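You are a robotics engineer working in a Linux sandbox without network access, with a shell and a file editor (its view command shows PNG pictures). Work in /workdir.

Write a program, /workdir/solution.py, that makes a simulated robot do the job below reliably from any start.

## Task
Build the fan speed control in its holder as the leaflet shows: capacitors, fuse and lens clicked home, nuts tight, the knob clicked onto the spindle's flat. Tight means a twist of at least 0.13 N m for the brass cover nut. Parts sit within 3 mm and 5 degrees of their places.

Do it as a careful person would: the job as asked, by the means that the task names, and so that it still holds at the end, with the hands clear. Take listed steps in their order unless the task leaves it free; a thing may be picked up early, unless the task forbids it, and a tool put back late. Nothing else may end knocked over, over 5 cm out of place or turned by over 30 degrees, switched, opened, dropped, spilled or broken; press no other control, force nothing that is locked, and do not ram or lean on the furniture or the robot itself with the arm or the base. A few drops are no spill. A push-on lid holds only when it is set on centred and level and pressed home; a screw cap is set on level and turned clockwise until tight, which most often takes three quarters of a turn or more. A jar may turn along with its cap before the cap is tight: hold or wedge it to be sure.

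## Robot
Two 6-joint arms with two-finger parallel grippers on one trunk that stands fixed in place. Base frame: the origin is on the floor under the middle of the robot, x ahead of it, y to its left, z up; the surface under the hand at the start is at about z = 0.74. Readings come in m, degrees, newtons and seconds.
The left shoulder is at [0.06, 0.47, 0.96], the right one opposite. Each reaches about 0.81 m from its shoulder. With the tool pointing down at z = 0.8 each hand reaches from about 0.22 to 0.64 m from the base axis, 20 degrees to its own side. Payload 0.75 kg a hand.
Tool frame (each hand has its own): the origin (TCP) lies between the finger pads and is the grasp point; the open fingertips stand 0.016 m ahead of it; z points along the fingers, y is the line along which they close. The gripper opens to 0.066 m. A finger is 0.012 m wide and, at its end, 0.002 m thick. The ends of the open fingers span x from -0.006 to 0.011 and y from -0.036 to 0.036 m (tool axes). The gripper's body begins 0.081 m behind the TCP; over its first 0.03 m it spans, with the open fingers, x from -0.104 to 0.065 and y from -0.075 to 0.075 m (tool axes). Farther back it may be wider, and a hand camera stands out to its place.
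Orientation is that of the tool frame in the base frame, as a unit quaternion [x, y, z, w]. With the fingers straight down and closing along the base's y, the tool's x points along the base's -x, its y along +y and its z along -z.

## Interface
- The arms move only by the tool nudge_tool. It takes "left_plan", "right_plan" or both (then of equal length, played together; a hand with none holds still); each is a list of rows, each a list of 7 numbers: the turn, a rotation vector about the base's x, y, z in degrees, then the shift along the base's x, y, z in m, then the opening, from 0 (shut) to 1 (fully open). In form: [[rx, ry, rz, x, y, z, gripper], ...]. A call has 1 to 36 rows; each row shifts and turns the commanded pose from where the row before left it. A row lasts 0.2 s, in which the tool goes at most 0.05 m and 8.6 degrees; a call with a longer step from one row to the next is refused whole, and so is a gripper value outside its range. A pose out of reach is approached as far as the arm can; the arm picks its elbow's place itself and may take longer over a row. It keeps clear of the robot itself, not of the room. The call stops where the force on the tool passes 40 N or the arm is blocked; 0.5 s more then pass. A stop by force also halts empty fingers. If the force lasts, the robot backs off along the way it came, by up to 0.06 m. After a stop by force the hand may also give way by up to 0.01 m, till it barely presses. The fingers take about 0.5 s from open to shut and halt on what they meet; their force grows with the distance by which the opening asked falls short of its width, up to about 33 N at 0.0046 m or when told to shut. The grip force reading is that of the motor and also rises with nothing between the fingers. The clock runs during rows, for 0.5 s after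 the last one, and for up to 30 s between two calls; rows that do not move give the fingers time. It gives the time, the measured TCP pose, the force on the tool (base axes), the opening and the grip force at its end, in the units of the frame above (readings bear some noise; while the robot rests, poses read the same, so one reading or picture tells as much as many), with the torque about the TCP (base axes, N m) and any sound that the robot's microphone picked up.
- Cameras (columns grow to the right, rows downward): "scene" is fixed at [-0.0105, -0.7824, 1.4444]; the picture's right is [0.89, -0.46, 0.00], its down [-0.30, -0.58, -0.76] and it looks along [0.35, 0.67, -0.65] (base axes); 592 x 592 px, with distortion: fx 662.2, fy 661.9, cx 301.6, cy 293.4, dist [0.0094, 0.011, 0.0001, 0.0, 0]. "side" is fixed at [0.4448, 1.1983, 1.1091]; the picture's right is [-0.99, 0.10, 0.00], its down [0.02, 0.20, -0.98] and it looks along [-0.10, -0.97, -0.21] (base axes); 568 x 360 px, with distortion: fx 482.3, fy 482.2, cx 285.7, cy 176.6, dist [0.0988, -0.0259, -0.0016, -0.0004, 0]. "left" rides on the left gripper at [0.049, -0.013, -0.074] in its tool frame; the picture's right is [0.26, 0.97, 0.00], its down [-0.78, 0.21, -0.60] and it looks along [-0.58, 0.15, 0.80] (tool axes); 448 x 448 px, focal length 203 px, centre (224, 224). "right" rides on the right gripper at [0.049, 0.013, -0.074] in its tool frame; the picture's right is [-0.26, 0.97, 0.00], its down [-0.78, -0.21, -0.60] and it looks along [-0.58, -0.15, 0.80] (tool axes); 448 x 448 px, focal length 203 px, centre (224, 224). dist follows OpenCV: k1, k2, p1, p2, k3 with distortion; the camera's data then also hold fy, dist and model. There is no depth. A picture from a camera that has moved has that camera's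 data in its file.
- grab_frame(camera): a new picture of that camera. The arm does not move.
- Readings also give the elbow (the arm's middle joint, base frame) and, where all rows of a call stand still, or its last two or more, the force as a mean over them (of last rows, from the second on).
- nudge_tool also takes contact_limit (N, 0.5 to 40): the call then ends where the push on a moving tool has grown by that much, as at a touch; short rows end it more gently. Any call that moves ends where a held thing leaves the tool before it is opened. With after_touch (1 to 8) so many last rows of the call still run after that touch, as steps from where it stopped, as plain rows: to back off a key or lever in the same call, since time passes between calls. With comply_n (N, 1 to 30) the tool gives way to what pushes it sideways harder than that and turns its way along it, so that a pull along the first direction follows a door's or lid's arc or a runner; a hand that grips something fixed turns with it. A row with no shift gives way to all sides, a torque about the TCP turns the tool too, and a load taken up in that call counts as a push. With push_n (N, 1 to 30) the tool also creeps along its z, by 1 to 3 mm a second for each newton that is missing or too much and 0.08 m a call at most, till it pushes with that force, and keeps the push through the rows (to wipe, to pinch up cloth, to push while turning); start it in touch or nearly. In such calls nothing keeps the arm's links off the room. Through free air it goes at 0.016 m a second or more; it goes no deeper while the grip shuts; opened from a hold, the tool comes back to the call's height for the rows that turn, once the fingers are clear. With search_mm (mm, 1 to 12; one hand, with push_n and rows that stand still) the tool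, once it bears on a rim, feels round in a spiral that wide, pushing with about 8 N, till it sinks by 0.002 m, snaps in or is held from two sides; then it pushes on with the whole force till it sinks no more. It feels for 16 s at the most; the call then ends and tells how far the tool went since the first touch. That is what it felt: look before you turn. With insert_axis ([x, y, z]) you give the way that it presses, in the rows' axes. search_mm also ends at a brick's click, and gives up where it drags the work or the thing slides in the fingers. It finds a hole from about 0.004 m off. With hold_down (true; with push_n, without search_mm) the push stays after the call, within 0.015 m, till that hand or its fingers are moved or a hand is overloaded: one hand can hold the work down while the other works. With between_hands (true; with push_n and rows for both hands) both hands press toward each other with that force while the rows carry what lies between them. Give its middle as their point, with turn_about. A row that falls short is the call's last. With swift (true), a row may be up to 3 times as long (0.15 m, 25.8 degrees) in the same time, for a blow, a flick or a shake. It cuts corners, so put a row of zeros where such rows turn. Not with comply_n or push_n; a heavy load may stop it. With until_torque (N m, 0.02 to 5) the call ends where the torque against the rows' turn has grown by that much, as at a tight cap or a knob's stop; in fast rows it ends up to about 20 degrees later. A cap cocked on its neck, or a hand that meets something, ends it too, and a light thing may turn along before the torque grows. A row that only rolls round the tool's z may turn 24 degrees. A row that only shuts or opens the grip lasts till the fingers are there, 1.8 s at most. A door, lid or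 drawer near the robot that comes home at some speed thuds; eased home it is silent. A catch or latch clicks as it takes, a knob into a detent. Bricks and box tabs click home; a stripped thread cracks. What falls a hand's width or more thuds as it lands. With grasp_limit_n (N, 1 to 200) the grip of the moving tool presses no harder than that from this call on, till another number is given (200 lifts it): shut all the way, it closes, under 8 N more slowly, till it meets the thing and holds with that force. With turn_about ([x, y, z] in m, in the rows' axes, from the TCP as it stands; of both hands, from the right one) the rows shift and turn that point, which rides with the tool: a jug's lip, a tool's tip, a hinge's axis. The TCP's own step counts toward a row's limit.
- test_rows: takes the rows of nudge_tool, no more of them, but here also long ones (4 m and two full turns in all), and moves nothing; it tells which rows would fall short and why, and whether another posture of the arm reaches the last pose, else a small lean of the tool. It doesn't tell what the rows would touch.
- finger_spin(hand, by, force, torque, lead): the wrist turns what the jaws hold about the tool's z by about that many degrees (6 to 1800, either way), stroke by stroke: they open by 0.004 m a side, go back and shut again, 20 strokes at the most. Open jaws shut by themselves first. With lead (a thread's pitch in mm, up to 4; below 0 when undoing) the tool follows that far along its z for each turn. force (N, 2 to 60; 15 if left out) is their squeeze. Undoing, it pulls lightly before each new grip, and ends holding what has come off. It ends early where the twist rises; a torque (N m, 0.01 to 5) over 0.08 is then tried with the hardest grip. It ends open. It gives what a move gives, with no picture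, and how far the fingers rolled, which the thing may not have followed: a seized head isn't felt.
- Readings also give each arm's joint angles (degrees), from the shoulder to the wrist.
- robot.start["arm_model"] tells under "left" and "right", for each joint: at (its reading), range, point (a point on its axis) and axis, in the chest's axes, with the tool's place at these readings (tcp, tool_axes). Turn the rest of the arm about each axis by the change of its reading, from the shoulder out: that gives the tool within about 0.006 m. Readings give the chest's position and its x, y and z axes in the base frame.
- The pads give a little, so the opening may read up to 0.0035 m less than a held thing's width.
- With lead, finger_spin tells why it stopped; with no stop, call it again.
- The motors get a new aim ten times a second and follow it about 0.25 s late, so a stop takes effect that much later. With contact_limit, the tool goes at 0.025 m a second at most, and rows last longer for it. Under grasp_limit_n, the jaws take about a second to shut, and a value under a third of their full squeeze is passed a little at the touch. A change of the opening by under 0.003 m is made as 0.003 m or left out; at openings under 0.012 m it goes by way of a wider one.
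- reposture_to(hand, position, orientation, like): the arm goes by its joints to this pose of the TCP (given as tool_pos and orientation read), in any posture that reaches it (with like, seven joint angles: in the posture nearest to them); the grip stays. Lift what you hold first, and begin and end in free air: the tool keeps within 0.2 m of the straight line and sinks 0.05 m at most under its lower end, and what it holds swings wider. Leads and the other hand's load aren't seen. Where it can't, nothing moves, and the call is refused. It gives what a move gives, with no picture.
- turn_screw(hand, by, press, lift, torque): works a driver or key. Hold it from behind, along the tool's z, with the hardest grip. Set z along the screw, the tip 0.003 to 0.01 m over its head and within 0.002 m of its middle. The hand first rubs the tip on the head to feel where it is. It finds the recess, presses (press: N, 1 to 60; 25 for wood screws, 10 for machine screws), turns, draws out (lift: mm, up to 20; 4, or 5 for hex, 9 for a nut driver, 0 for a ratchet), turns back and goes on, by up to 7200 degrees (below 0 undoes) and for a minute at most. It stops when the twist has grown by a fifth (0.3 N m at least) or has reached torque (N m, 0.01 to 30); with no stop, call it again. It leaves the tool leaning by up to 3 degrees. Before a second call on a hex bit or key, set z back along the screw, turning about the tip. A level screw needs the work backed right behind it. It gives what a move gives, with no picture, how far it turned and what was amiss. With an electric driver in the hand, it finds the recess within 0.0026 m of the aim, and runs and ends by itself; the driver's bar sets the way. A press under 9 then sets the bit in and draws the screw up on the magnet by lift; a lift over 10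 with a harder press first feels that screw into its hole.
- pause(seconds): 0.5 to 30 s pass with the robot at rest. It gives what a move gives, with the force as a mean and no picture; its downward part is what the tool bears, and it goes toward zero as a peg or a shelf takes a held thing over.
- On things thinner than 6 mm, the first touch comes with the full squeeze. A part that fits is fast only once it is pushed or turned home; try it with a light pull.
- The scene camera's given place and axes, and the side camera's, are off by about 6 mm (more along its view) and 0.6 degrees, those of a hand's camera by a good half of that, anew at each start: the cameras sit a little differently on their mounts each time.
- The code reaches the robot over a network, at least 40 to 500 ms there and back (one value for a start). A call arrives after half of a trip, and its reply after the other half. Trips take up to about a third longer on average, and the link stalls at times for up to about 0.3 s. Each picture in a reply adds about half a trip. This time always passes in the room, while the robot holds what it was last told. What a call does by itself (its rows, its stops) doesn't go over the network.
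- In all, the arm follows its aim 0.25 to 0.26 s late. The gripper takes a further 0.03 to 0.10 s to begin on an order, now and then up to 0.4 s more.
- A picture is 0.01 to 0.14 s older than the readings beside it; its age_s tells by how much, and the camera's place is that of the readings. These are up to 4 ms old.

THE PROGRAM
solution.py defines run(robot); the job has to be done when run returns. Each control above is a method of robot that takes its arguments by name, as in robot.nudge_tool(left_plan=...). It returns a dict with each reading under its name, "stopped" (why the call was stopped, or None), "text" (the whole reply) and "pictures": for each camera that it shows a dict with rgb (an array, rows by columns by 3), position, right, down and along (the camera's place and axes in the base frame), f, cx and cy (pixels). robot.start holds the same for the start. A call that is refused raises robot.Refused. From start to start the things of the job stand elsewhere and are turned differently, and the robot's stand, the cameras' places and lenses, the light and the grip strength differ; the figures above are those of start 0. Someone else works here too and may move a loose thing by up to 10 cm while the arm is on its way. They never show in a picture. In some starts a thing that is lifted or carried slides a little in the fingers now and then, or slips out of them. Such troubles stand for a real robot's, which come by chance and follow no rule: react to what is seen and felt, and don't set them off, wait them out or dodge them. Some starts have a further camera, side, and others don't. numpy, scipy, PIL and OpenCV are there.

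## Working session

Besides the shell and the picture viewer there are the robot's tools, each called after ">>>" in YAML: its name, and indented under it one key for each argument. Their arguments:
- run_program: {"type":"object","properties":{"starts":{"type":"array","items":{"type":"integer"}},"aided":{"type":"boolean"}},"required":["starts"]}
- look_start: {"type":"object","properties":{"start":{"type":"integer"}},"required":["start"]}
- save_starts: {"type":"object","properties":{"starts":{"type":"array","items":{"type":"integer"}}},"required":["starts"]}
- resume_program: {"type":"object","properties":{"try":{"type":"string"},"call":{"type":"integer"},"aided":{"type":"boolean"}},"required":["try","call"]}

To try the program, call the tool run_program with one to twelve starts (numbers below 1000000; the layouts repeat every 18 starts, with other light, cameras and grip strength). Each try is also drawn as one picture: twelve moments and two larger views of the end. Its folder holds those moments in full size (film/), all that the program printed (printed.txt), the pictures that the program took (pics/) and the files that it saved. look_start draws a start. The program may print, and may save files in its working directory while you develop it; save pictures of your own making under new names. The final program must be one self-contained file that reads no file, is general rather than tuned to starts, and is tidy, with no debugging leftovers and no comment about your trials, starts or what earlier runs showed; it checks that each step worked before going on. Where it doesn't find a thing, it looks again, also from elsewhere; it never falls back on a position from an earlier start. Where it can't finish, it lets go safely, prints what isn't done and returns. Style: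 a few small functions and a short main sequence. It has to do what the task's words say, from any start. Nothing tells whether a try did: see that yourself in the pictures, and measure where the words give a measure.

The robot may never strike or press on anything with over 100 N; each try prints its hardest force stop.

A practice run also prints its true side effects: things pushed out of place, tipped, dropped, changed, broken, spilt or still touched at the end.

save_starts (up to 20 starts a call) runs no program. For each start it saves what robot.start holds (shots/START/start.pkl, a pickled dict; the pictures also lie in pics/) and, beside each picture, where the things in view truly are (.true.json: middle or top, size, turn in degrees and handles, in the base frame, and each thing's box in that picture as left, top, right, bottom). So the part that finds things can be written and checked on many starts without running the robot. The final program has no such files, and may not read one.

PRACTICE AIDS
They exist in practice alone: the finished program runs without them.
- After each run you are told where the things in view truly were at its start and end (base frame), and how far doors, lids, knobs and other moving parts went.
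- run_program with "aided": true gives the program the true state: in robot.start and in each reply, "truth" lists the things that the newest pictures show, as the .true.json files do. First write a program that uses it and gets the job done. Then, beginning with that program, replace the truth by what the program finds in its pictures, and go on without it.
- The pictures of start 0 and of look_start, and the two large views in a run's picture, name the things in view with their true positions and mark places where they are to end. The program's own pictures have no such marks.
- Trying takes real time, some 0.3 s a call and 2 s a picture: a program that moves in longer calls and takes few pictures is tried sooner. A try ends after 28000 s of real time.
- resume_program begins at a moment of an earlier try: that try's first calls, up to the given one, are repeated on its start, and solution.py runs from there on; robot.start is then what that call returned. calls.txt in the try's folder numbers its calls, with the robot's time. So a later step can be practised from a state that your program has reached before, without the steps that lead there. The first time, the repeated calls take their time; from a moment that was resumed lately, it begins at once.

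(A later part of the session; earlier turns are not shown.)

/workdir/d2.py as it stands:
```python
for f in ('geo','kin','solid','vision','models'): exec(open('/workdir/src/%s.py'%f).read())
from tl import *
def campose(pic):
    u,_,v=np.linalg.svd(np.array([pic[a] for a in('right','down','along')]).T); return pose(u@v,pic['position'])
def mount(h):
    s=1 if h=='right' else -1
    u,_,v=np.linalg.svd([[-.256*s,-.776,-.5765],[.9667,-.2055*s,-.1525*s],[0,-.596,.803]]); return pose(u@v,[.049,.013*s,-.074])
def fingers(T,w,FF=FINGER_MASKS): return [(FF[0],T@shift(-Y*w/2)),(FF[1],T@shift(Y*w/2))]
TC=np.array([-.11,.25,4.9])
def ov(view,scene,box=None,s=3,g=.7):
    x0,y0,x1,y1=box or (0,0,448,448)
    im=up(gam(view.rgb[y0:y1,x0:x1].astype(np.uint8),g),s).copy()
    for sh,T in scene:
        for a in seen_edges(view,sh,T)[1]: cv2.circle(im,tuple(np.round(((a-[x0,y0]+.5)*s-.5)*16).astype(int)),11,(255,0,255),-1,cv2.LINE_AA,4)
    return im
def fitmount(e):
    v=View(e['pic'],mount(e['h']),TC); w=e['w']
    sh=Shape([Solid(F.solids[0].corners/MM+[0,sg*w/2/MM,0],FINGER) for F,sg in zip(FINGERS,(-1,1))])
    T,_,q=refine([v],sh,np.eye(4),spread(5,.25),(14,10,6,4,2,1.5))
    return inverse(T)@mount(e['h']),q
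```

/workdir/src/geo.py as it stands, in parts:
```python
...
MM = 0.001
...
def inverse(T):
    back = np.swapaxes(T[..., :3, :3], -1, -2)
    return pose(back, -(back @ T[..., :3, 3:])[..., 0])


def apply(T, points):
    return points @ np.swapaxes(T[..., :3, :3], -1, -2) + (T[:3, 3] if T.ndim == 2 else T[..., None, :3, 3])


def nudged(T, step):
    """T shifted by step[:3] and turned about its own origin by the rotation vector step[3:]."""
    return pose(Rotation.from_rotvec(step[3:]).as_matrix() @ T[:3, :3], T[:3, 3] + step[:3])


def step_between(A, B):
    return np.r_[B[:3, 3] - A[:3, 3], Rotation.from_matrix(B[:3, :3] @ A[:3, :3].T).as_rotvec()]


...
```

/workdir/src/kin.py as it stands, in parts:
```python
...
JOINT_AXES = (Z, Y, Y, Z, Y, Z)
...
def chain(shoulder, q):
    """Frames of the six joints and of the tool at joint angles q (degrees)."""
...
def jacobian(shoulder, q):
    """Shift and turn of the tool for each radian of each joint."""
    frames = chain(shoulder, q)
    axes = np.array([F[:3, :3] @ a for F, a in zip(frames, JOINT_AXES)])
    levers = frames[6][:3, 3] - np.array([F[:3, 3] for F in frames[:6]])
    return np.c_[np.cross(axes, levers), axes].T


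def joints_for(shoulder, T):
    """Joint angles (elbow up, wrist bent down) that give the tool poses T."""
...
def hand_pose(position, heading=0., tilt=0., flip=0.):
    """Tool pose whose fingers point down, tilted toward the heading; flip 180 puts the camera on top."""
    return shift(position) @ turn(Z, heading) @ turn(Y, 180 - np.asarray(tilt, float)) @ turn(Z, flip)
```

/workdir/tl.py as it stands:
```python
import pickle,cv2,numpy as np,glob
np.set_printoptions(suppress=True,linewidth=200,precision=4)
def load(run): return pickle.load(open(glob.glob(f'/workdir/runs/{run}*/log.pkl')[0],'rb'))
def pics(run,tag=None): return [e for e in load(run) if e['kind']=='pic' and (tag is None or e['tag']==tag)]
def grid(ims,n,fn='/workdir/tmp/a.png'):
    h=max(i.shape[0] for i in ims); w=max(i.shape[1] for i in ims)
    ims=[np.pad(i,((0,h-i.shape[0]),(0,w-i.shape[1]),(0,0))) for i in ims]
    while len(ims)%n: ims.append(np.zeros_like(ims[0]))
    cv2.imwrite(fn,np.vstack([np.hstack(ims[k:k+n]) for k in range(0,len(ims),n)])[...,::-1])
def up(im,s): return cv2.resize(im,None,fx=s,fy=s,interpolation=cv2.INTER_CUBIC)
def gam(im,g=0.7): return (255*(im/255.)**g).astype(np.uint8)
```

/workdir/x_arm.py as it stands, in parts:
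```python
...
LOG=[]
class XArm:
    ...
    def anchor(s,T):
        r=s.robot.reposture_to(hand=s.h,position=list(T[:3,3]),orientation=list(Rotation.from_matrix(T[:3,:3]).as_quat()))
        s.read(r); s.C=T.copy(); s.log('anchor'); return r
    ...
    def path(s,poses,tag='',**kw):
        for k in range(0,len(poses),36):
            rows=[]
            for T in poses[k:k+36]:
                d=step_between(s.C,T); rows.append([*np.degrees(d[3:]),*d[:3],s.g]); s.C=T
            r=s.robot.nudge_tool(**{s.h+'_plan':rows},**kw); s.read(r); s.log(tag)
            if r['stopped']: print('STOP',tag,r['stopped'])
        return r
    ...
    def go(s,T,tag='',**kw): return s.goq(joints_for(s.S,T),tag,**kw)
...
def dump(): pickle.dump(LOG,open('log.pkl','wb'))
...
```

```bash
cd /workdir && cat > tmp/v1.py <<'E'
from d2 import *
P=pics('004')
from collections import Counter
print(Counter((e['tag'],e['h']) for e in P))
for tag in ('blue','yellow'):
    grid([up(gam(e['pic']['rgb'][40:300,80:340]),2) for e in P if e['tag']==tag],3,'tmp/%s.png'%tag)
E
PYTHONPATH=. python tmp/v1.py; sed -n '/^def run/,$p' runs/004_start0/solution.py
```

```text
def run(robot):
    L,Rh=Hand(robot,'left'),Hand(robot,'right')
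    L.go([0.3,0.3,1.0],DOWN)
    H=Rh
    R=tool(0,0)
    p=np.array([0.39,-0.05,0.84])
    H.go(p,R); H.show('start'); H.snap('base')
    for ax in range(3):
        for sg in (1,-1):
            for k in range(6):
                p[ax]+=sg*0.003
                H.go(p); H.show('ax%d %d'%(ax,sg))
            H.snap('base')
    # views of the base
    for (x,y,z,yaw,tilt) in [(0.40,-0.04,0.82,0,-20),(0.40,-0.10,0.81,0,-20),(0.41,-0.04,0.82,0,20),(0.41,-0.07,0.83,60,10),(0.41,-0.07,0.83,90,30),(0.41,-0.10,0.80,60,30)]:
        H.go([x,y,z],tool(yaw,tilt)); H.show(); H.snap('base')
    H.go([0.33,-0.1,0.88],tool(0,0))
    for name,(x,y,z) in dict(yellow=(296,-87,746),blue=(323,-168,747),spindle=(313,-277,800),red=(258,-293,745),nut=(293,-433,749),knob=(339,-477,756),fuse=(412,-508,746),spring=(466,-449,748),lens=(486,-341,747)).items():
        for yaw,tilt in ((0,0),(60,25)):
            H.go([x/1000,y/1000,max(0.85,z/1000+.04)],tool(yaw,tilt))
            H.go([x/1000,y/1000,z/1000+.04],tool(yaw,tilt)); H.snap(name)
            H.go([x/1000,y/1000,0.85],tool(yaw,tilt))
    H=L
    for name,(x,y,z) in dict(disc=(331,109,744),cover=(468,299,790)).items():
        for yaw,tilt in ((0,0),(-60,25)):
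            H.go([x/1000,y/1000,0.87],tool(yaw,tilt))
            H.go([x/1000,y/1000,z/1000+.04],tool(yaw,tilt)); H.snap(name)
            H.go([x/1000,y/1000,0.87],tool(yaw,tilt))
    dump()Traceback (most recent call last):
  File "/workdir/tmp/v1.py", line 1, in <module>
    from d2 import *
  File "/workdir/d2.py", line 1, in <module>
    for f in ('geo','kin','solid','vision','models'): exec(open('/workdir/src/%s.py'%f).read())
                                                      ~~~~^^^^^^^^^^^^^^^^^^^^^^^^^^^^^^^^^^^^^
  File "<string>", line 2, in <module>
ModuleNotFoundError: No module named 'cv2'
```

```bash
cd /workdir && cat > tmp/v1.py <<'E'
from d2 import *
P=pics('004')
ims=[]
for tag in ('blue','yellow','red','fuse','nut','knob','spring','lens','spindle'):
    for e in P:
        if e['tag']==tag:
            t=[t for t in e['truth']] if e.get('truth') else None
            ims.append(up(gam(e['pic']['rgb'][100:260,150:310]),2))
grid(ims,6)
print(P[0].keys())
E
./py tmp/v1.py
```

```text
dict_keys(['kind', 'tag', 'h', 'pic', 'p', 'R', 'q', 'w', 'F', 'truth'])
```

View /workdir/tmp/a.png

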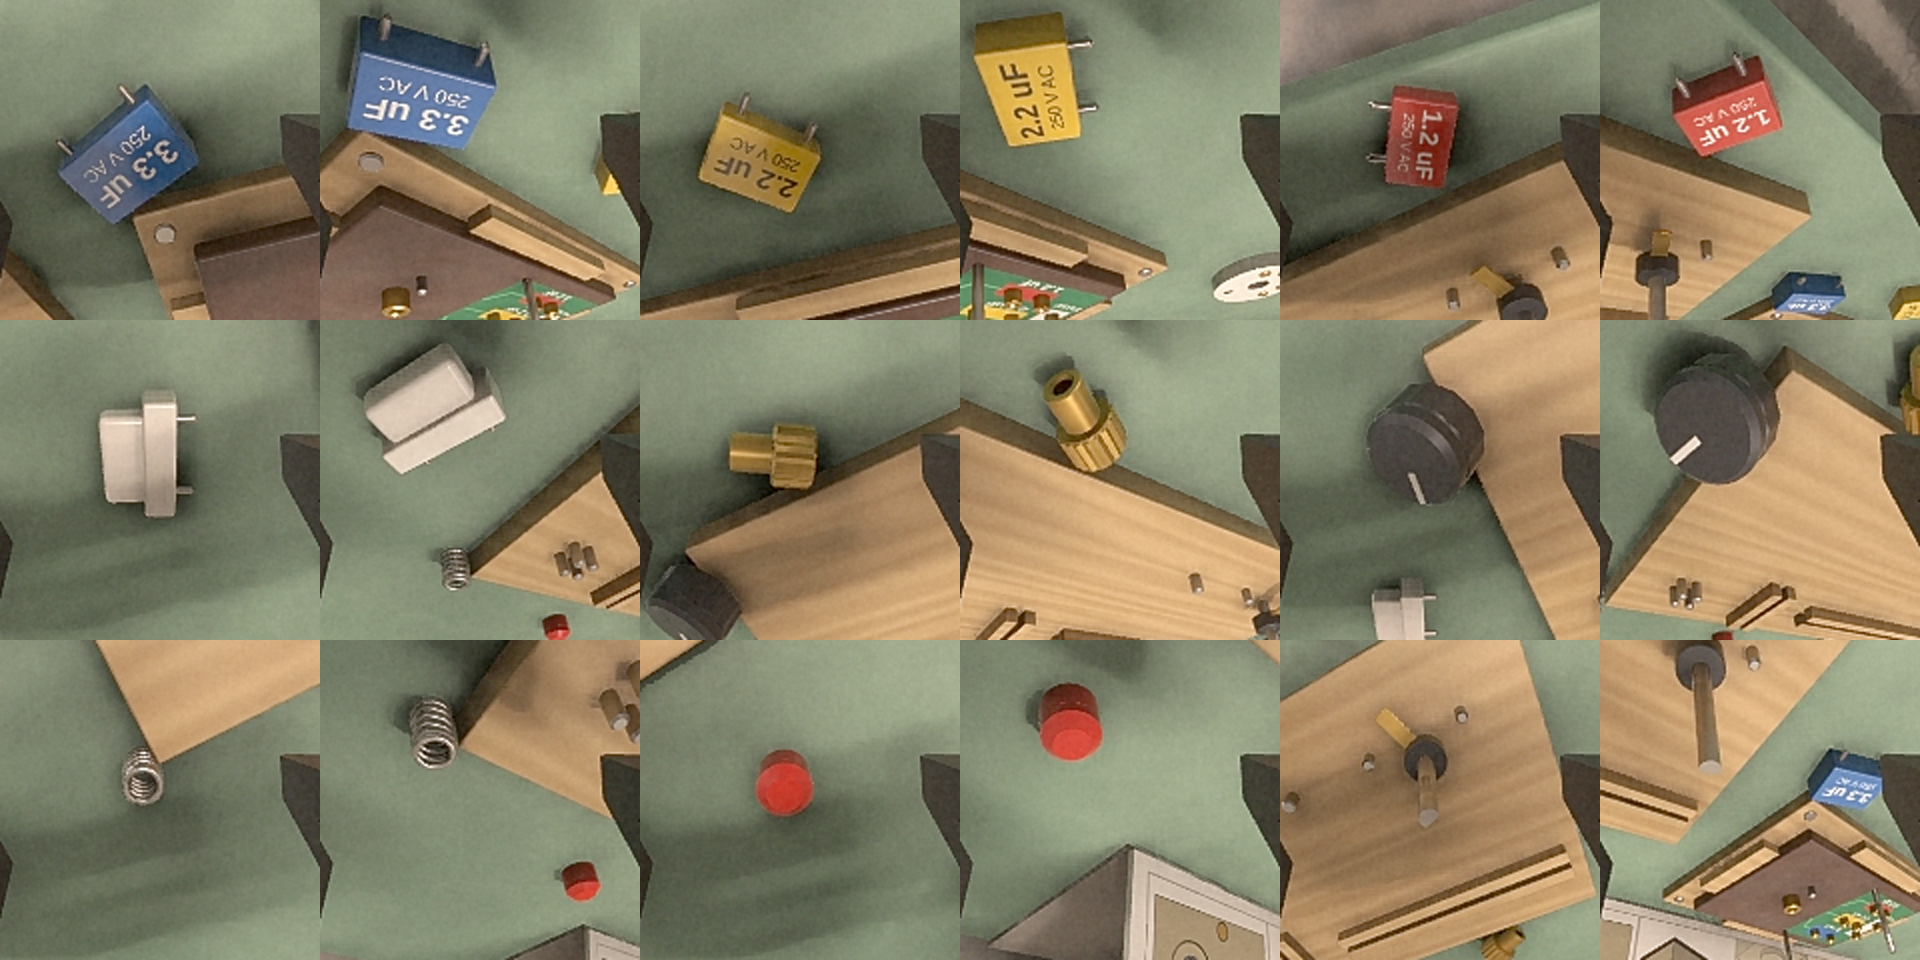

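```bash
cd /workdir && cat > tmp/kf.py <<'E'
from d2 import *
from scipy.optimize import least_squares
OUT=pickle.load(open('tmp/kc.pkl','rb'))
def grav(S,q):
    # gravity levers
    F=chain(S,q); 
    pts=[apply(F[1],np.array([[.02,0,.2]]))[0],apply(F[2],np.array([[0,0,.17]]))[0],apply(F[5],np.array([[0,0,.07]]))[0]]; ms=[.8,.75,.9]; first=[1,3,5]
    tau=np.zeros(6)
    for j in range(6):
        a=F[j][:3,:3]@JOINT_AXES[j]
        for p,m,f in zip(pts,ms,first):
            if f>=j: tau[j]+=a@np.cross(p-F[j][:3,3],[0,0,-9.81*m])
    return tau
for (run,h),(Mt,TB,rows) in OUT.items():
    S=np.array([.06,.47 if h=='left' else -.47,.96])
    rows=[r for r in rows if r['qual']>.45]
    Q=np.array([joints_for(S,r['T']) for r in rows]); G=np.array([grav(S,q) for q in Q]); C=np.array([r['cam'] for r in rows]); D=np.array([np.sign(r['qc']-r['q']-[0,-1.2,-.7,0,0,0]) for r in rows])
    for mode in ('off','off+sag','off+sag+bl'):
        def res(x):
            q=Q+x[:6]+G*x[6:12]*('sag' in mode)+D*x[21:27]*('bl' in mode)
            cam=chain(S,q)[6]@nudged(Mt,np.r_[x[12:15]*MM,np.radians(x[15:18])])
            B=nudged(TB,np.r_[x[18:21]*MM,0,0,0])
            tool=B@inverse(TB)@C@inverse(Mt)
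            d=np.array([step_between(a,b) for a,b in zip(cam@inverse(Mt),tool)])*[1e3,1e3,1e3,57.3,57.3,57.3]
            return np.r_[(d/[.4,.4,.4,.2,.2,.2]).ravel(),x[:6]/2,x[6:12]/1,x[12:15]/3,x[15:18]/.4,x[18:21]/[.5,.5,1],x[21:27]/.5],d
        o=least_squares(lambda x:res(x)[0],np.zeros(27),loss='soft_l1')
        d=res(o.x)[1]
        print(run[4:],h,mode,'med',np.median(np.abs(d),0).round(2),'off',o.x[:6].round(2),'sag',o.x[6:12].round(2),'mt',o.x[12:18].round(1),'B',o.x[18:21].round(1),o.x[21:27].round(2) if 'bl' in mode else '')
E
./py tmp/kf.py
```

```text
start0 right off med [0.23 0.21 0.45 0.1  0.13 0.06] off [-0.07  0.12  0.14 -1.2  -1.75  2.29] sag [ 0.  0. -0. -0. -0. -0.] mt [-1.1  0.8  1.6  0.2  0.2  0. ] B [ 7.8 -3.7  3.1] 
start0 right off+sag med [0.21 0.19 0.39 0.09 0.1  0.05] off [ 0.14  1.17 -0.12 -1.3  -1.69  2.59] sag [ 0.   -0.07 -0.06 -0.27 -0.63 -0.  ] mt [-1.   0.7  1.8  0.2  0.2  0.1] B [ 7.8 -1.2  0.8] 
start0 right off+sag+bl med [0.19 0.19 0.42 0.09 0.12 0.05] off [ 0.14  1.17 -0.08 -1.28 -1.68  2.56] sag [-0.   -0.06 -0.09 -0.14 -0.64 -0.  ] mt [-1.   0.7  1.8  0.2  0.2  0.1] B [ 8.  -1.1  0.8] [ 0.    0.01  0.02  0.04 -0.    0.02]
start0 left off med [0.24 0.31 0.53 0.07 0.14 0.11] off [-0.2   0.07 -0.05 -0.91 -1.53  0.85] sag [ 0. -0.  0. -0.  0. -0.] mt [ 1.  -0.4 -0.2 -0.1 -0.4  0. ] B [ 0.3 -3.6  0. ] 
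start0 left off+sag med [0.23 0.34 0.4  0.07 0.15 0.11] off [-0.2  -0.5   1.1  -1.01 -1.44  0.89] sag [ 0.    0.06 -0.33 -0.39 -0.09  0.  ] mt [ 1.  -0.4 -0.6 -0.2 -0.4  0. ] B [ 0.3 -3.7  0.7] 
start0 left off+sag+bl med [0.26 0.32 0.34 0.08 0.15 0.1 ] off [-0.19 -0.24  0.79 -1.01 -1.45  0.9 ] sag [-0.    0.04 -0.27 -0.19 -0.15  0.  ] mt [ 1.  -0.5 -1.  -0.2 -0.4  0. ] B [ 0.3 -3.8  0.8] [-0.02 -0.02  0.02  0.03  0.02  0.04]
start5 right off med [0.29 0.47 0.29 0.17 0.13 0.11] off [ 1.02  0.3  -0.35 -6.21  0.58 -2.17] sag [-0.  0. -0.  0.  0. -0.] mt [-0.9  0.2 -0.3  0.1  0.1 -0.1] B [  5.  -11.1   6.2] 
start5 right off+sag med [0.35 0.37 0.37 0.17 0.14 0.12] off [ 1.25  0.17 -0.19 -6.21  0.74 -1.94] sag [-0.    0.01  0.   -0.26 -1.33 -0.  ] mt [-0.7 -0.  -1.1  0.1  0.1 -0.1] B [  2.9 -10.5   7. ] 
start5 right off+sag+bl med [0.31 0.33 0.34 0.16 0.14 0.11] off [ 1.24  0.35 -0.05 -6.19  0.76 -1.97] sag [-0.   -0.   -0.08 -0.15 -1.32 -0.  ] mt [-0.6  0.  -1.   0.2  0.1 -0.1] B [  3.4 -10.1   6.6] [-0.01  0.02 -0.01  0.05 -0.    0.05]
start5 left off med [0.29 0.44 0.65 0.12 0.25 0.11] off [ 0.61 -1.    0.82 -2.16 -2.15  4.43] sag [ 0.  0.  0.  0.  0. -0.] mt [ 1.3 -1.4 -0.9 -0.9 -0.4  0.1] B [ 5.8 -1.3  8.4] 
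start5 left off+sag med [0.31 0.33 0.43 0.09 0.28 0.12] off [ 0.29  0.99 -0.93 -2.   -2.15  4.03] sag [ 0.   -0.21  0.53  1.28 -1.5   0.  ] mt [ 1.  -1.5  0.7 -0.9 -0.5  0.1] B [ 3.4 -3.1  5.1] 
start5 left off+sag+bl med [0.3  0.35 0.38 0.08 0.28 0.11] off [ 0.33  1.08 -0.96 -2.01 -2.17  4.07] sag [-0.   -0.2   0.5   1.3  -1.15 -0.  ] mt [ 1.1 -1.3  0.6 -0.9 -0.5  0.1] B [ 3.9 -3.2  5. ] [-0.02  0.    0.01 -0.    0.02  0.01]
start9 right off med [0.28 0.19 0.28 0.11 0.11 0.14] off [ 0.35  0.67 -0.18 -1.58 -2.84  1.3 ] sag [-0.  0.  0. -0.  0. -0.] mt [-0.1  0.   0.6 -0.1  0.1  0. ] B [ 7.8 -0.7 -1.7] 
start9 right off+sag med [0.29 0.21 0.29 0.09 0.11 0.13] off [ 0.37  0.73 -0.19 -1.61 -2.7   1.31] sag [-0.   -0.   -0.   -0.35 -0.52 -0.  ] mt [-0.1  0.  -0.1 -0.1  0.1  0. ] B [ 7.4 -0.8 -1.5] 
start9 right off+sag+bl med [0.23 0.2  0.26 0.1  0.11 0.14] off [ 0.38  0.83  0.23 -1.62 -2.71  1.33] sag [ 0.   -0.01 -0.13 -0.07 -0.32  0.  ] mt [-0.1  0.1  0.  -0.1  0.1  0. ] B [ 7.5 -0.6 -1.4] [0.01 0.02 0.02 0.05 0.02 0.06]
start9 left off med [0.18 0.19 0.18 0.13 0.09 0.07] off [-0.04  0.07 -0.12  1.21 -0.47 -0.78] sag [ 0.  0. -0.  0.  0.  0.] mt [-1.2 -0.3  3.6  0.1  0.1 -0. ] B [4.4 1.5 4.2] 
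start9 left off+sag med [0.18 0.23 0.2  0.15 0.09 0.06] off [-0.1  -0.03  0.59  1.16 -0.39 -0.84] sag [ 0.    0.03 -0.25 -0.54 -0.21  0.  ] mt [-1.1 -0.2  3.3  0.1  0.1 -0. ] B [4.3 0.7 3.8] 
start9 left off+sag+bl med [0.17 0.26 0.2  0.14 0.08 0.08] off [-0.09  0.01  0.6   1.17 -0.41 -0.82] sag [-0.    0.03 -0.27 -0.4  -0.08  0.  ] mt [-1.1 -0.2  3.3  0.1  0.1 -0. ] B [4.5 0.7 3.6] [-0.    0.01  0.01  0.03  0.03  0.01]
start13 right off med [0.16 0.18 0.21 0.09 0.1  0.07] off [-0.8   0.49 -0.65  1.78 -0.89 -0.5 ] sag [ 0.  0.  0. -0. -0.  0.] mt [ 0.  -0.  -0.5 -0.1  0.1 -0. ] B [ 6.7 -0.4  0.6] 
start13 right off+sag med [0.14 0.16 0.16 0.09 0.09 0.06] off [-0.76  0.66 -0.34  1.81 -0.81 -0.44] sag [ 0.   -0.01 -0.09 -0.38 -0.59  0.  ] mt [ 0.1 -0.  -0.9 -0.1  0.1 -0. ] B [ 6.3 -0.2  0.4] 
start13 right off+sag+bl med [0.15 0.16 0.17 0.09 0.09 0.06] off [-0.75  0.64 -0.42  1.77 -0.83 -0.42] sag [-0.   -0.01 -0.06 -0.21 -0.61 -0.  ] mt [ 0.1 -0.1 -0.9 -0.1  0.1 -0. ] B [ 6.2 -0.2  0.4] [-0.01  0.01  0.01  0.03  0.02  0.04]
start13 left off med [0.16 0.21 0.33 0.1  0.21 0.09] off [-0.14  0.15 -0.34  0.1  -2.23 -0.85] sag [-0.  0. -0.  0. -0. -0.] mt [ 0.7 -0.6  0.3 -0.3 -0.2 -0. ] B [ 7.7 -1.1  3.2] 
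start13 left off+sag med [0.14 0.24 0.25 0.1  0.2  0.09] off [-0.21  1.57 -3.7   0.09 -2.06 -0.91] sag [-0.   -0.17  0.93  0.44 -0.99 -0.  ] mt [ 0.7 -0.6  0.8 -0.3 -0.2 -0. ] B [ 6.7 -1.3  3.4] 
start13 left off+sag+bl med [0.13 0.25 0.25 0.1  0.17 0.07] off [-0.21  1.41 -3.22  0.1  -2.1  -0.9 ] sag [ 0.   -0.16  0.81  0.29 -0.85 -0.  ] mt [ 0.7 -0.6  0.7 -0.3 -0.2 -0. ] B [ 6.7 -1.2  3.5] [-0.01  0.01  0.   -0.03  0.03  0.04]
```

```bash
cd /workdir && cat > tmp/ks.py <<'E'
from d2 import *
for run in ('005_start0','005_start5','005_start9','005_start13'):
  for h in ('right','left'):
    S=np.array([.06,.47 if h=='left' else -.47,.96])
    L=[e for e in load(run) if e['kind']=='move' and e['h']==h and not e['stopped']]
    tau=np.array([jacobian(S,e['q']).T@np.r_[e['F'],e['M']] for e in L]); dq=np.array([e['qc']-e['q'] for e in L])
    out=[]
    for j in range(6):
        ok=np.abs(dq[:,j])<5
        A=np.c_[dq[ok,j],np.ones(ok.sum())]; c=np.linalg.lstsq(A,tau[ok,j],rcond=None)[0]; out.append('%.3f%+.2f(%.2f/%.2f)'%(c[0],c[1],np.std(tau[ok,j]-A@c),np.std(tau[ok,j])))
    print(run[4:],h,*out)
L=[e for e in load('005_start13') if e['kind']=='move' and e['h']=='right']
S=np.array([.06,-.47,.96])
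for a,e in list(zip(L,L[1:]))[6:48]: print(e['tag'],(e['q']-a['q']).round(1),(e['qc']-e['q']).round(2),(jacobian(S,e['q']).T@np.r_[e['F'],e['M']]).round(2))
E
./py tmp/ks.py
```

```text
start0 right -0.809-0.04(0.41/0.46) -0.540-0.51(0.57/0.64) -3.262-1.38(0.79/1.56) -0.040+0.00(0.18/0.18) -0.021-0.02(0.93/0.93) -0.077+0.01(0.05/0.06)
start0 left -0.545+0.04(0.51/0.52) -0.090+0.17(0.89/0.90) -0.740-0.43(1.64/1.77) -0.018-0.01(0.16/0.16) 0.070+0.22(1.54/1.54) -0.106-0.00(0.04/0.06)
start5 right -1.019-0.12(0.41/0.48) -0.748-0.72(0.59/0.74) -2.597-1.08(0.90/1.43) -0.031+0.01(0.16/0.16) -0.099+0.10(0.90/0.90) -0.044+0.00(0.05/0.06)
start5 left -0.821+0.08(0.42/0.46) -0.300-0.28(0.84/0.87) -2.025-0.78(1.29/1.69) -0.117-0.02(0.13/0.13) 0.894+0.28(1.25/1.28) -0.090-0.01(0.05/0.07)
start9 right -0.587+0.11(0.47/0.49) -0.056+0.15(0.96/0.96) -0.550-0.28(1.56/1.69) -0.038+0.01(0.11/0.11) 0.208+0.17(1.39/1.40) -0.092+0.01(0.05/0.06)
start9 left -1.185+0.06(0.44/0.85) -0.739-0.70(0.70/0.85) -2.048-0.83(1.11/1.45) -0.154-0.02(0.23/0.25) 0.188+0.22(1.03/1.03) -0.024-0.01(0.06/0.06)
start13 right -0.944-0.10(0.66/0.68) -0.267-0.08(0.83/0.85) -1.620-1.12(1.42/1.79) -0.103+0.02(0.16/0.17) 0.037+0.21(1.38/1.38) -0.067+0.02(0.05/0.06)
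start13 left -0.325+0.09(0.53/0.54) -0.208-0.12(0.74/0.76) -1.195-0.85(1.42/1.64) -0.014+0.01(0.10/0.10) 0.248+0.06(1.36/1.36) -0.043-0.00(0.05/0.05)
 [ -11.3   -4.6   17.5   46.9  -26.1 -103.7] [-0.09 -1.86 -0.78  0.27  0.16 -0.03] [-1.36  0.8  -2.08  0.03 -1.97  0.01]
 [ 17.1   8.2 -17.2 -70.2  13.7 124.8] [ 0.18 -0.34 -1.47 -0.44  0.4   0.36] [-0.61 -0.14  1.02  0.03  1.21 -0.04]
fric0 [ 3.2  0.   0.2 -0.3 -0.2  0.6] [-0.02 -0.34 -1.67 -0.14  0.6  -0.24] [ 0.35 -1.11 -0.62 -0.2  -0.11 -0.05]
fric0 [-3.2  0.  -0.1  0.   0.5 -0.1] [ 0.18 -0.34 -1.57 -0.14  0.1  -0.14] [-0.13  0.11  0.23  0.09  0.19  0.04]
fric0 [-2.9  0.2 -0.4  0.   0.  -0.1] [ 0.08 -0.54 -1.17 -0.14  0.1  -0.04] [-2.17  0.17  1.75 -0.04  1.94  0.04]
fric0 [3.2 0.  0.1 0.1 0.  0. ] [-0.12 -0.54 -1.27 -0.24  0.1  -0.04] [-0.15  0.11  1.56  0.1   1.58 -0.07]
fric1 [ 0.1  2.1 -0.3 -0.1  0.   0. ] [-0.22 -0.84 -0.97 -0.14  0.1  -0.04] [-1.34  0.88  2.77  0.19  2.57  0.  ]
fric1 [-0.2  0.1 -1.   0.5  0.6 -0.8] [-0.02 -2.74  0.03 -0.64 -0.5   0.76] [-0.08  2.68  2.    0.46  0.71  0.05]
fric1 [ 0.  -1.9  0.  -0.4 -0.6  0.4] [-0.02 -2.64  0.03 -0.24  0.1   0.36] [ 1.45 -0.31 -2.16 -0.01 -2.28 -0.06]
fric1 [ 0.  -0.1  0.2  0.  -0.1  0.1] [-0.02 -0.74 -0.17 -0.24  0.2   0.26] [-0.28 -1.34 -0.49 -0.2   0.22 -0.01]
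fric2 [0.  0.  2.9 0.  0.2 0.1] [-0.02 -0.74 -0.07 -0.24 -0.    0.16] [ 0.51 -2.14 -1.56 -0.31 -0.53 -0.03]
fric2 [ 0.   0.2 -1.5  0.2  0.   0.2] [-0.02 -0.94 -1.57 -0.44 -0.   -0.04] [-0.95  1.07  2.26  0.21  1.88 -0.  ]
fric2 [ 0.   0.4 -4.8 -0.1  0.7 -0.4] [-0.02 -1.34  0.23 -0.34 -0.7   0.36] [-0.67  0.14  1.67  0.16  1.92  0.08]
fric2 [ 0.  -0.3  3.8 -0.3 -0.8  0.7] [-0.02 -1.04 -0.57 -0.04  0.1  -0.34] [ 0.57 -1.6  -2.   -0.29 -1.32 -0.02]
fric3 [ 0.   0.   0.2  2.9  0.1 -0.1] [-0.02 -1.04 -0.77  0.06 -0.   -0.24] [ 0.57 -0.82 -1.19 -0.14 -0.83  0.  ]
fric3 [ 0.   0.   0.  -2.6  0.  -0.1] [-0.02 -1.04 -0.77 -0.34 -0.   -0.14] [ 0.39 -0.72 -0.39  0.08 -0.02  0.06]
fric3 [ 0.   0.   0.3 -2.9 -0.6  0. ] [-0.02 -1.04 -1.07 -0.44  0.6  -0.14] [ 0.91 -0.95 -1.99 -0.19 -1.64  0.01]
fric3 [ 0.   0.   0.1  2.6  0.3 -0.1] [-0.02 -1.04 -1.17 -0.04  0.3  -0.04] [-0.15 -0.    0.52  0.03  0.62  0.01]
fric4 [0.  0.  0.  0.1 2.6 0.1] [-0.02 -1.04 -1.17 -0.14  0.7  -0.14] [ 1.06 -0.58 -1.53  0.01 -1.47  0.03]
fric4 [ 0.   0.   0.   0.1 -2.4 -0.1] [-0.02 -1.04 -1.17 -0.24  0.1  -0.04] [-0.23  0.3   1.37  0.16  1.36 -0.  ]
fric4 [ 0.   0.  -0.2  0.  -2.6  0. ] [-0.02 -1.04 -0.97 -0.24 -0.3  -0.04] [-0.7   0.56  1.55  0.13  1.43  0.  ]
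fric4 [0.  0.  0.  0.  2.2 0. ] [-0.02 -1.04 -0.97 -0.24  0.5  -0.04] [-0.19 -0.37 -0.22 -0.08 -0.08 -0.03]
fric5 [ 0.   0.1 -0.1  0.1  0.3  2.6] [-0.02 -1.14 -0.87 -0.34  0.2   0.36] [-0.09  0.18  0.82  0.08  0.8  -0.06]
fric5 [ 0.   0.   0.  -0.1  0.1 -2.1] [-0.02 -1.14 -0.87 -0.24  0.1  -0.54] [-1.33  1.03  2.33  0.32  2.03  0.13]
fric5 [ 0.   0.  -0.2  0.   0.2 -2.9] [-0.02 -1.14 -0.67 -0.24 -0.1  -0.64] [-0.21 -0.06  0.63  0.18  0.76  0.12]
fric5 [ 0.   0.  -0.2 -0.1  0.1  1.9] [-0.02 -1.14 -0.47 -0.14 -0.2   0.46] [-1.41  1.47  3.01  0.18  2.54 -0.07]
 [-12.8 -13.6  22.2  46.7 -14.1 -87.9] [-0.18 -1.98 -0.55  0.33  0.03 -0.33] [ 0.13  0.66 -2.26  0.14 -1.85  0.03]
 [ 13.   18.4 -35.1 -36.6  18.5  72.1] [ 0.1  -0.72 -1.   -0.77 -0.01  0.92] [-1.3   0.53  2.22 -0.06  2.61 -0.05]
 [ 0.  -5.7 12.6 -4.8 -0.4 13.3] [-0.08 -2.38 -0.1  -0.42  0.12  0.47] [ 1.42 -0.54 -2.89 -0.13 -3.01 -0.08]
 [ -6.1  -1.6  -0.1  39.1  -1.6 -84.2] [-0.28 -1.98 -1.62  0.12  0.22 -0.27] [-0.    1.97  1.3  -0.09  0.4   0.03]
 [ -6.2 -17.4  36.6   4.  -31.1   1.1] [-0.12 -2.74  1.09  0.22 -1.1   0.06] [-0.17  1.1  -1.65 -0.06 -1.2  -0.09]
 [ -0.1  -0.1   0.3  12.7  -2.4 -17.3] [-0.3  -0.59 -1.28  0.56  0.23 -0.57] [ 0.65 -0.05  1.99 -0.03  1.28  0.03]
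 [  9.2   7.3 -19.5 -40.   23.1  69.8] [ 0.13 -0.39 -1.64 -0.34  0.36  0.25] [-0.78  0.9   2.77  0.02  1.96 -0.04]
 [ -4.3  -2.1   8.9  30.4 -16.  -58.2] [-0.27 -2.2   0.04  1.08 -0.51 -0.94] [-0.94  0.51 -2.28 -0.   -1.69  0.07]
 [  3.8   5.2 -11.9 -45.4  17.8  83.7] [ 0.4  -0.36 -1.39 -0.78  0.24  0.7 ] [-1.14  0.7   2.78  0.18  2.13 -0.06]
 [  2.7  12.8 -26.4  18.8  19.8 -23.8] [-0.11  0.99 -4.45  0.43  1.53 -0.83] [-0.99  2.26  3.39 -0.03  2.97  0.09]
 [ -5.  -17.9  37.6  -9.2 -29.7   3.9] [-0.07 -2.48  0.6  -0.68 -0.66  0.76] [ 0.63 -0.28 -2.58 -0.14 -1.77 -0.07]
 [ -1.2 -22.1  14.1  14.1  14.8 -21.1] [-0.59 -1.74 -0.18  0.49  0.3  -0.89] [ 0.39 -0.13 -2.32  0.05 -1.66  0.04]
 [  -0.5   -0.3    0.5    0.3    0.3 -180.1] [-0.09 -1.44 -0.68  0.19  0.   -0.79] [0.2  1.47 1.1  0.17 0.22 0.05]
 [ -4.9  25.3 -20.9  31.3 -10.3 268.1] [-0.12 -0.57 -1.23  0.14 -0.45  0.89] [ 1.26  0.49  2.61 -0.2   2.05 -0.14]
 [-0.4  2.2 -2.   2.3 -0.9 22.7] [-0.13 -0.59 -1.02  0.45 -0.44  0.67] [ 0.68  1.17  3.07 -0.39  2.04 -0.11]
 [ -0.4 -11.1  27.2  13.7 -28.9   0. ] [ 0.06 -2.01 -0.12 -1.18 -0.51  1.93] [-0.62  0.47 -1.73  0.09 -0.92  0.01]
```

```bash
cd /workdir && cat > mk <<'E'
#!/bin/bash
# mk file... : concatenate into solution.py
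cd /workdir; cat "$@" > solution.py; python -m py_compile solution.py && wc -l solution.py
E
chmod +x mk; cat > tmp/e6.py <<'E'
def settle(A,goal,hi,lo,n=7,tag=''):
    qg=joints_for(A.S,goal); out=[]
    tolj=np.array([.02,.025,.03,.06,.05,.15])
    for it in range(n):
        q=joints_for(A.S,A.T); qc=joints_for(A.S,A.C); e=qg-q
        d=step_between(A.T,goal); out.append('%.1f/%.1f'%(np.linalg.norm(d[:3])*1e3,np.degrees(np.linalg.norm(d[3:]))))
        want=np.where(e>tolj,qg+hi,np.where(e<-tolj,qg+lo,qc))
        A.path(list(chain(A.S,np.linspace(qc,want,4)[1:])[6]),'settle')
        q2=joints_for(A.S,A.T); D=want-q2; m=q2-q
        LOG.append(dict(kind='it',e=e,m=m,D=D,D0=qc-q,hi=hi.copy(),lo=lo.copy(),it=it))
        up_,dn=e>tolj,e<-tolj
        hi[up_]=np.where(m>.01,D,D+.03)[up_]; lo[dn]=np.where(m<-.01,D,D-.03)[dn]
    print(tag,*out,hi,lo)
def run(robot):
    L,R=XArm(robot,'left'),XArm(robot,'right')
    L.anchor(hand_pose([0.33,0.45,0.98])); R.anchor(hand_pose([0.33,-0.45,0.98]))
    rng=np.random.default_rng(0)
    A=R
    hi=np.array([.15,-.5,-.1,.25,.25,.4]); lo=np.array([-.15,-1.9,-1.1,-.3,-.25,-.4])
    for P in (hand_pose([.42,-.05,.9],0,45,0),hand_pose([.56,-.03,.9],0,52,0),hand_pose([.35,-.35,.88],40,10,0)):
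        A.go(P)
        for k in range(4):
            G=nudged(P,np.r_[rng.normal(size=3)*.003,rng.normal(size=3)*.01]); settle(A,G,hi,lo)
    dump()
E
./mk src/geo.py src/kin.py x_arm.py tmp/e6.py
```

```text
166 solution.py
```

>>> run_program:
  starts: [0,9]
  aided: true

```text
start 0: the program ran to its end; ended at 131 s after 89 calls; force stops 0; side effects: none; picture: runs/006_start0/film.png
truly, at the start (base frame, m): white contact disc middle [0.331, 0.109, 0.744], turned 63.0 degrees; wiper spindle middle [0.313, -0.277, 0.781], turned 120.0 degrees; pressure spring middle [0.466, -0.449, 0.748], turned -44.0 degrees; cream cover middle [0.468, 0.299, 0.763], turned 19.0 degrees; red film capacitor middle [0.258, -0.293, 0.745], turned 155.0 degrees; yellow film capacitor middle [0.296, -0.087, 0.746], turned 49.0 degrees; blue film capacitor middle [0.323, -0.168, 0.747], turned 113.0 degrees; porcelain fuse carrier middle [0.412, -0.508, 0.746], turned -106.0 degrees; brass cover nut middle [0.293, -0.433, 0.749], turned -112.0 degrees; brass cover nut middle [0.445, -0.26, 0.749], turned 38.0 degrees; red lamp lens middle [0.486, -0.341, 0.747], turned -94.0 degrees; black pointer knob middle [0.339, -0.477, 0.756], turned -93.0 degrees; speed control base middle [0.415, -0.07, 0.779], turned -90.0 degrees; speed control leaflet middle [0.567, -0.07, 0.887], turned -88.0 degrees; speed control parts board middle [0.368, -0.339, 0.751], turned -80.0 degrees
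truly, at the end (base frame, m): white contact disc middle [0.331, 0.109, 0.744], turned 63.0 degrees; wiper spindle middle [0.313, -0.277, 0.781], turned 120.0 degrees; pressure spring middle [0.466, -0.449, 0.748], turned -44.0 degrees; cream cover middle [0.468, 0.299, 0.763], turned 19.0 degrees; red film capacitor middle [0.258, -0.293, 0.745], turned 155.0 degrees; yellow film capacitor middle [0.296, -0.087, 0.746], turned 49.0 degrees; blue film capacitor middle [0.323, -0.168, 0.747], turned 113.0 degrees; porcelain fuse carrier middle [0.412, -0.508, 0.746], turned -106.0 degrees; brass cover nut middle [0.293, -0.433, 0.749], turned -112.0 degrees; brass cover nut middle [0.445, -0.26, 0.749], turned 38.0 degrees; red lamp lens middle [0.486, -0.341, 0.747], turned -94.0 degrees; black pointer knob middle [0.339, -0.477, 0.756], turned -93.0 degrees; speed control parts board middle [0.368, -0.339, 0.751], turned -80.0 degrees; speed control base middle [0.415, -0.07, 0.779], turned -90.0 degrees; speed control leaflet middle [0.589, -0.07, 0.887], turned -90.0 degrees; motor parts board middle [0.335, 0.745, 0.752], turned -90.0 degrees
truly, parts that move: light switch rocker turns from -7 (shut) to 7 (open) degrees: 7 at the start, 7 to 7 on the way, 7 at the end
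 13.6/2.1 0.7/0.3 1.8/0.8 1.3/0.2 3.8/0.4 1.2/0.4 1.2/0.3 [ 0.314 -0.362 -0.101 -0.179  0.239  0.176] [-0.257 -1.775 -1.186 -0.328 -0.031 -0.035]
 6.4/1.0 2.0/0.4 0.9/0.4 1.2/0.3 2.9/0.8 2.0/0.2 0.5/0.3 [ 0.325 -0.55  -0.267  0.017  0.32   0.171] [-0.375 -2.065 -1.33  -0.105 -0.093 -0.707]
 13.6/0.4 1.9/0.3 1.5/0.4 2.1/0.4 2.8/0.7 1.5/0.5 2.2/0.4 [ 0.482 -0.445 -0.238 -0.101  0.12  -0.076] [-0.326 -1.92  -1.069 -0.15   0.054 -0.314]
 10.0/1.6 1.2/0.1 0.9/0.1 1.1/0.4 1.5/0.3 1.1/0.3 3.4/0.5 [ 0.495 -0.407 -0.401 -0.024  0.382 -0.253] [-0.279 -1.738 -1.064 -0.156  0.378 -0.506]
 17.3/1.8 6.3/0.5 2.2/0.4 7.1/0.7 2.1/0.2 1.2/0.2 2.8/0.2 [ 0.039 -0.642 -0.535 -0.072  0.134 -0.205] [-0.646 -2.1   -0.956 -0.394  0.255 -0.455]
 6.8/1.0 1.4/0.2 1.5/0.3 0.6/0.4 1.5/0.3 1.1/0.4 1.1/0.4 [ 0.347 -0.679 -0.176 -0.377  0.296 -0.129] [-0.646 -2.209 -0.908 -0.173  0.256 -0.399]
 0.8/1.0 4.2/0.5 2.7/0.3 0.8/0.3 0.9/0.4 1.8/0.5 1.3/0.2 [ 0.375 -0.437 -0.724  0.407  0.298 -0.415] [-0.314 -2.127 -1.659  0.057  0.295 -0.955]
 7.5/2.1 5.6/0.6 2.0/0.5 2.2/0.3 4.4/0.4 0.4/0.2 0.7/0.1 [ 0.051 -0.441 -0.561 -0.061  0.678  0.101] [-0.729 -2.256 -1.524 -0.304  0.014 -0.469]
 10.8/1.0 9.0/0.8 4.3/0.9 2.6/0.2 1.3/0.3 1.6/0.4 0.7/0.3 [ 0.542 -0.259 -0.215 -0.352  0.164  0.082] [ 0.04  -1.167 -0.889 -0.038  0.101 -0.167]
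 9.2/1.7 1.0/0.8 0.7/0.3 1.5/0.3 0.5/0.2 1.3/0.2 0.8/0.3 [ 0.618 -0.265 -0.068 -0.044  0.121  0.522] [-0.039 -1.325 -1.093 -0.017 -0.101 -0.145]
 7.1/1.1 0.9/0.3 1.3/0.3 1.2/0.5 2.3/0.2 0.6/0.1 1.7/0.5 [ 0.663 -0.411 -0.179 -0.17  -0.356  0.587] [-0.209 -1.301 -0.949 -0.14   0.229  0.285]
 12.3/1.2 2.0/0.2 0.8/0.5 1.0/0.5 1.8/0.6 1.4/0.4 1.9/0.4 [ 0.505 -0.483  0.07   0.141 -0.067  0.573] [-0.14  -1.267 -0.808 -0.36  -0.223 -0.329]

start 9: the program ran to its end; ended at 118 s after 89 calls; force stops 0; side effects: none; picture: runs/006_start9/film.png
truly, at the start (base frame, m): white contact disc middle [0.465, 0.225, 0.744], turned 130.0 degrees; wiper spindle middle [0.417, -0.23, 0.769], turned -173.0 degrees; pressure spring middle [0.632, -0.245, 0.748], turned -32.0 degrees; cream cover middle [0.629, 0.441, 0.763], turned 31.0 degrees; red film capacitor middle [0.541, -0.15, 0.757], turned 171.0 degrees; yellow film capacitor middle [0.438, 0.016, 0.746], turned -161.0 degrees; blue film capacitor middle [0.452, -0.278, 0.754], turned -161.0 degrees; porcelain fuse carrier middle [0.654, -0.298, 0.746], turned 95.0 degrees; brass cover nut middle [0.632, -0.179, 0.749], turned -145.0 degrees; brass cover nut middle [0.49, -0.348, 0.749], turned 124.0 degrees; red lamp lens middle [0.571, -0.339, 0.747], turned -65.0 degrees; black pointer knob middle [0.612, -0.04, 0.749], turned 28.0 degrees; speed control parts board middle [0.54, -0.185, 0.751], turned -90.0 degrees; speed control base middle [0.565, 0.08, 0.779], turned -90.0 degrees; speed control leaflet middle [0.721, 0.08, 0.887], turned -90.0 degrees
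truly, at the end (base frame, m): white contact disc middle [0.465, 0.225, 0.744], turned 130.0 degrees; wiper spindle middle [0.417, -0.23, 0.769], turned -173.0 degrees; pressure spring middle [0.632, -0.245, 0.748], turned -32.0 degrees; cream cover middle [0.629, 0.441, 0.763], turned 31.0 degrees; red film capacitor middle [0.541, -0.15, 0.757], turned 171.0 degrees; yellow film capacitor middle [0.438, 0.016, 0.746], turned -161.0 degrees; blue film capacitor middle [0.452, -0.278, 0.754], turned -161.0 degrees; porcelain fuse carrier middle [0.654, -0.298, 0.746], turned 95.0 degrees; brass cover nut middle [0.632, -0.179, 0.749], turned -145.0 degrees; brass cover nut middle [0.49, -0.348, 0.749], turned 124.0 degrees; red lamp lens middle [0.571, -0.339, 0.747], turned -65.0 degrees; black pointer knob middle [0.612, -0.04, 0.749], turned 28.0 degrees; speed control parts board middle [0.54, -0.185, 0.751], turned -90.0 degrees
 13.1/2.2 1.8/0.4 2.2/0.4 1.5/0.3 1.3/0.4 0.5/0.6 1.8/0.2 [ 0.224 -0.423 -0.315 -0.077 -0.184 -0.266] [-0.303 -1.917 -0.843 -0.669 -0.184 -0.4  ]
 7.5/0.8 1.2/0.3 1.1/0.2 1.1/0.3 1.7/0.3 1.3/0.5 1.7/0.3 [ 0.239 -0.471  0.008 -0.144 -0.038  0.145] [-0.341 -1.967 -0.856 -0.46  -0.058 -0.261]
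 11.5/0.1 1.4/0.4 1.1/0.4 1.0/0.1 1.1/0.2 1.3/0.1 2.3/0.9 [ 0.262 -0.283 -0.473  0.036  0.056  0.027] [-0.424 -1.804 -1.074 -0.21   0.211 -0.56 ]
 9.7/1.3 2.3/0.5 0.5/0.3 2.9/0.4 2.3/0.7 0.9/0.5 2.4/0.3 [ 0.182 -0.596 -0.473 -0.208 -0.046 -0.32 ] [-0.3   -2.086 -0.989 -0.126  0.289 -0.686]
 14.6/1.8 6.0/1.0 2.7/0.3 3.0/0.5 1.3/0.1 1.7/0.4 4.6/0.5 [ 0.192 -1.198 -0.301 -0.646 -0.586  0.137] [-0.355 -2.259 -0.834 -0.183 -0.264 -0.517]
 7.6/1.7 1.4/0.3 0.8/0.1 2.1/0.7 4.2/0.6 1.3/0.4 1.3/0.5 [ 0.276 -0.752  0.13  -0.586 -0.42   0.322] [-0.208 -2.394 -0.64  -0.728  0.137  0.213]
 2.7/1.4 2.3/0.6 1.4/0.3 2.2/0.4 0.6/0.4 1.7/0.3 4.1/0.4 [ 0.159 -0.778 -0.178 -0.405 -0.257  0.48 ] [-0.297 -2.436 -0.774 -0.44  -0.506 -0.137]
 6.6/1.7 2.1/0.4 2.3/0.5 2.5/0.5 2.0/0.4 2.8/0.4 1.9/0.6 [ 0.075 -0.679  0.043 -0.132 -0.125  0.495] [-0.378 -2.533 -1.201 -0.478 -0.696 -0.093]
 12.8/1.3 9.1/2.0 2.0/0.3 1.3/0.5 2.3/1.0 1.7/0.6 1.5/0.3 [ 0.067 -0.546 -0.302  0.597  0.388 -0.175] [-0.408 -1.161 -0.723 -0.115 -0.198 -0.854]
 10.2/1.8 2.9/0.4 1.1/0.3 1.2/0.3 1.0/0.3 0.4/0.3 1.9/0.2 [-0.011 -0.199 -0.062  0.427  0.207  0.183] [-0.475 -1.121 -0.815  0.55  -0.268 -0.48 ]
 7.3/1.0 2.2/0.3 1.2/0.4 0.7/0.2 1.7/0.2 1.5/0.4 1.5/0.5 [ 0.228 -0.369 -0.369  0.426  0.122  0.518] [-0.46  -1.086 -0.858 -0.179 -0.123 -0.459]
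 10.8/1.0 1.6/0.6 1.1/0.3 1.4/0.3 0.4/0.2 1.3/0.5 1.5/0.2 [ 0.143 -0.253 -0.178  0.499 -0.193 -0.341] [-0.384 -1.106 -0.781  0.077 -0.263 -0.461]
```

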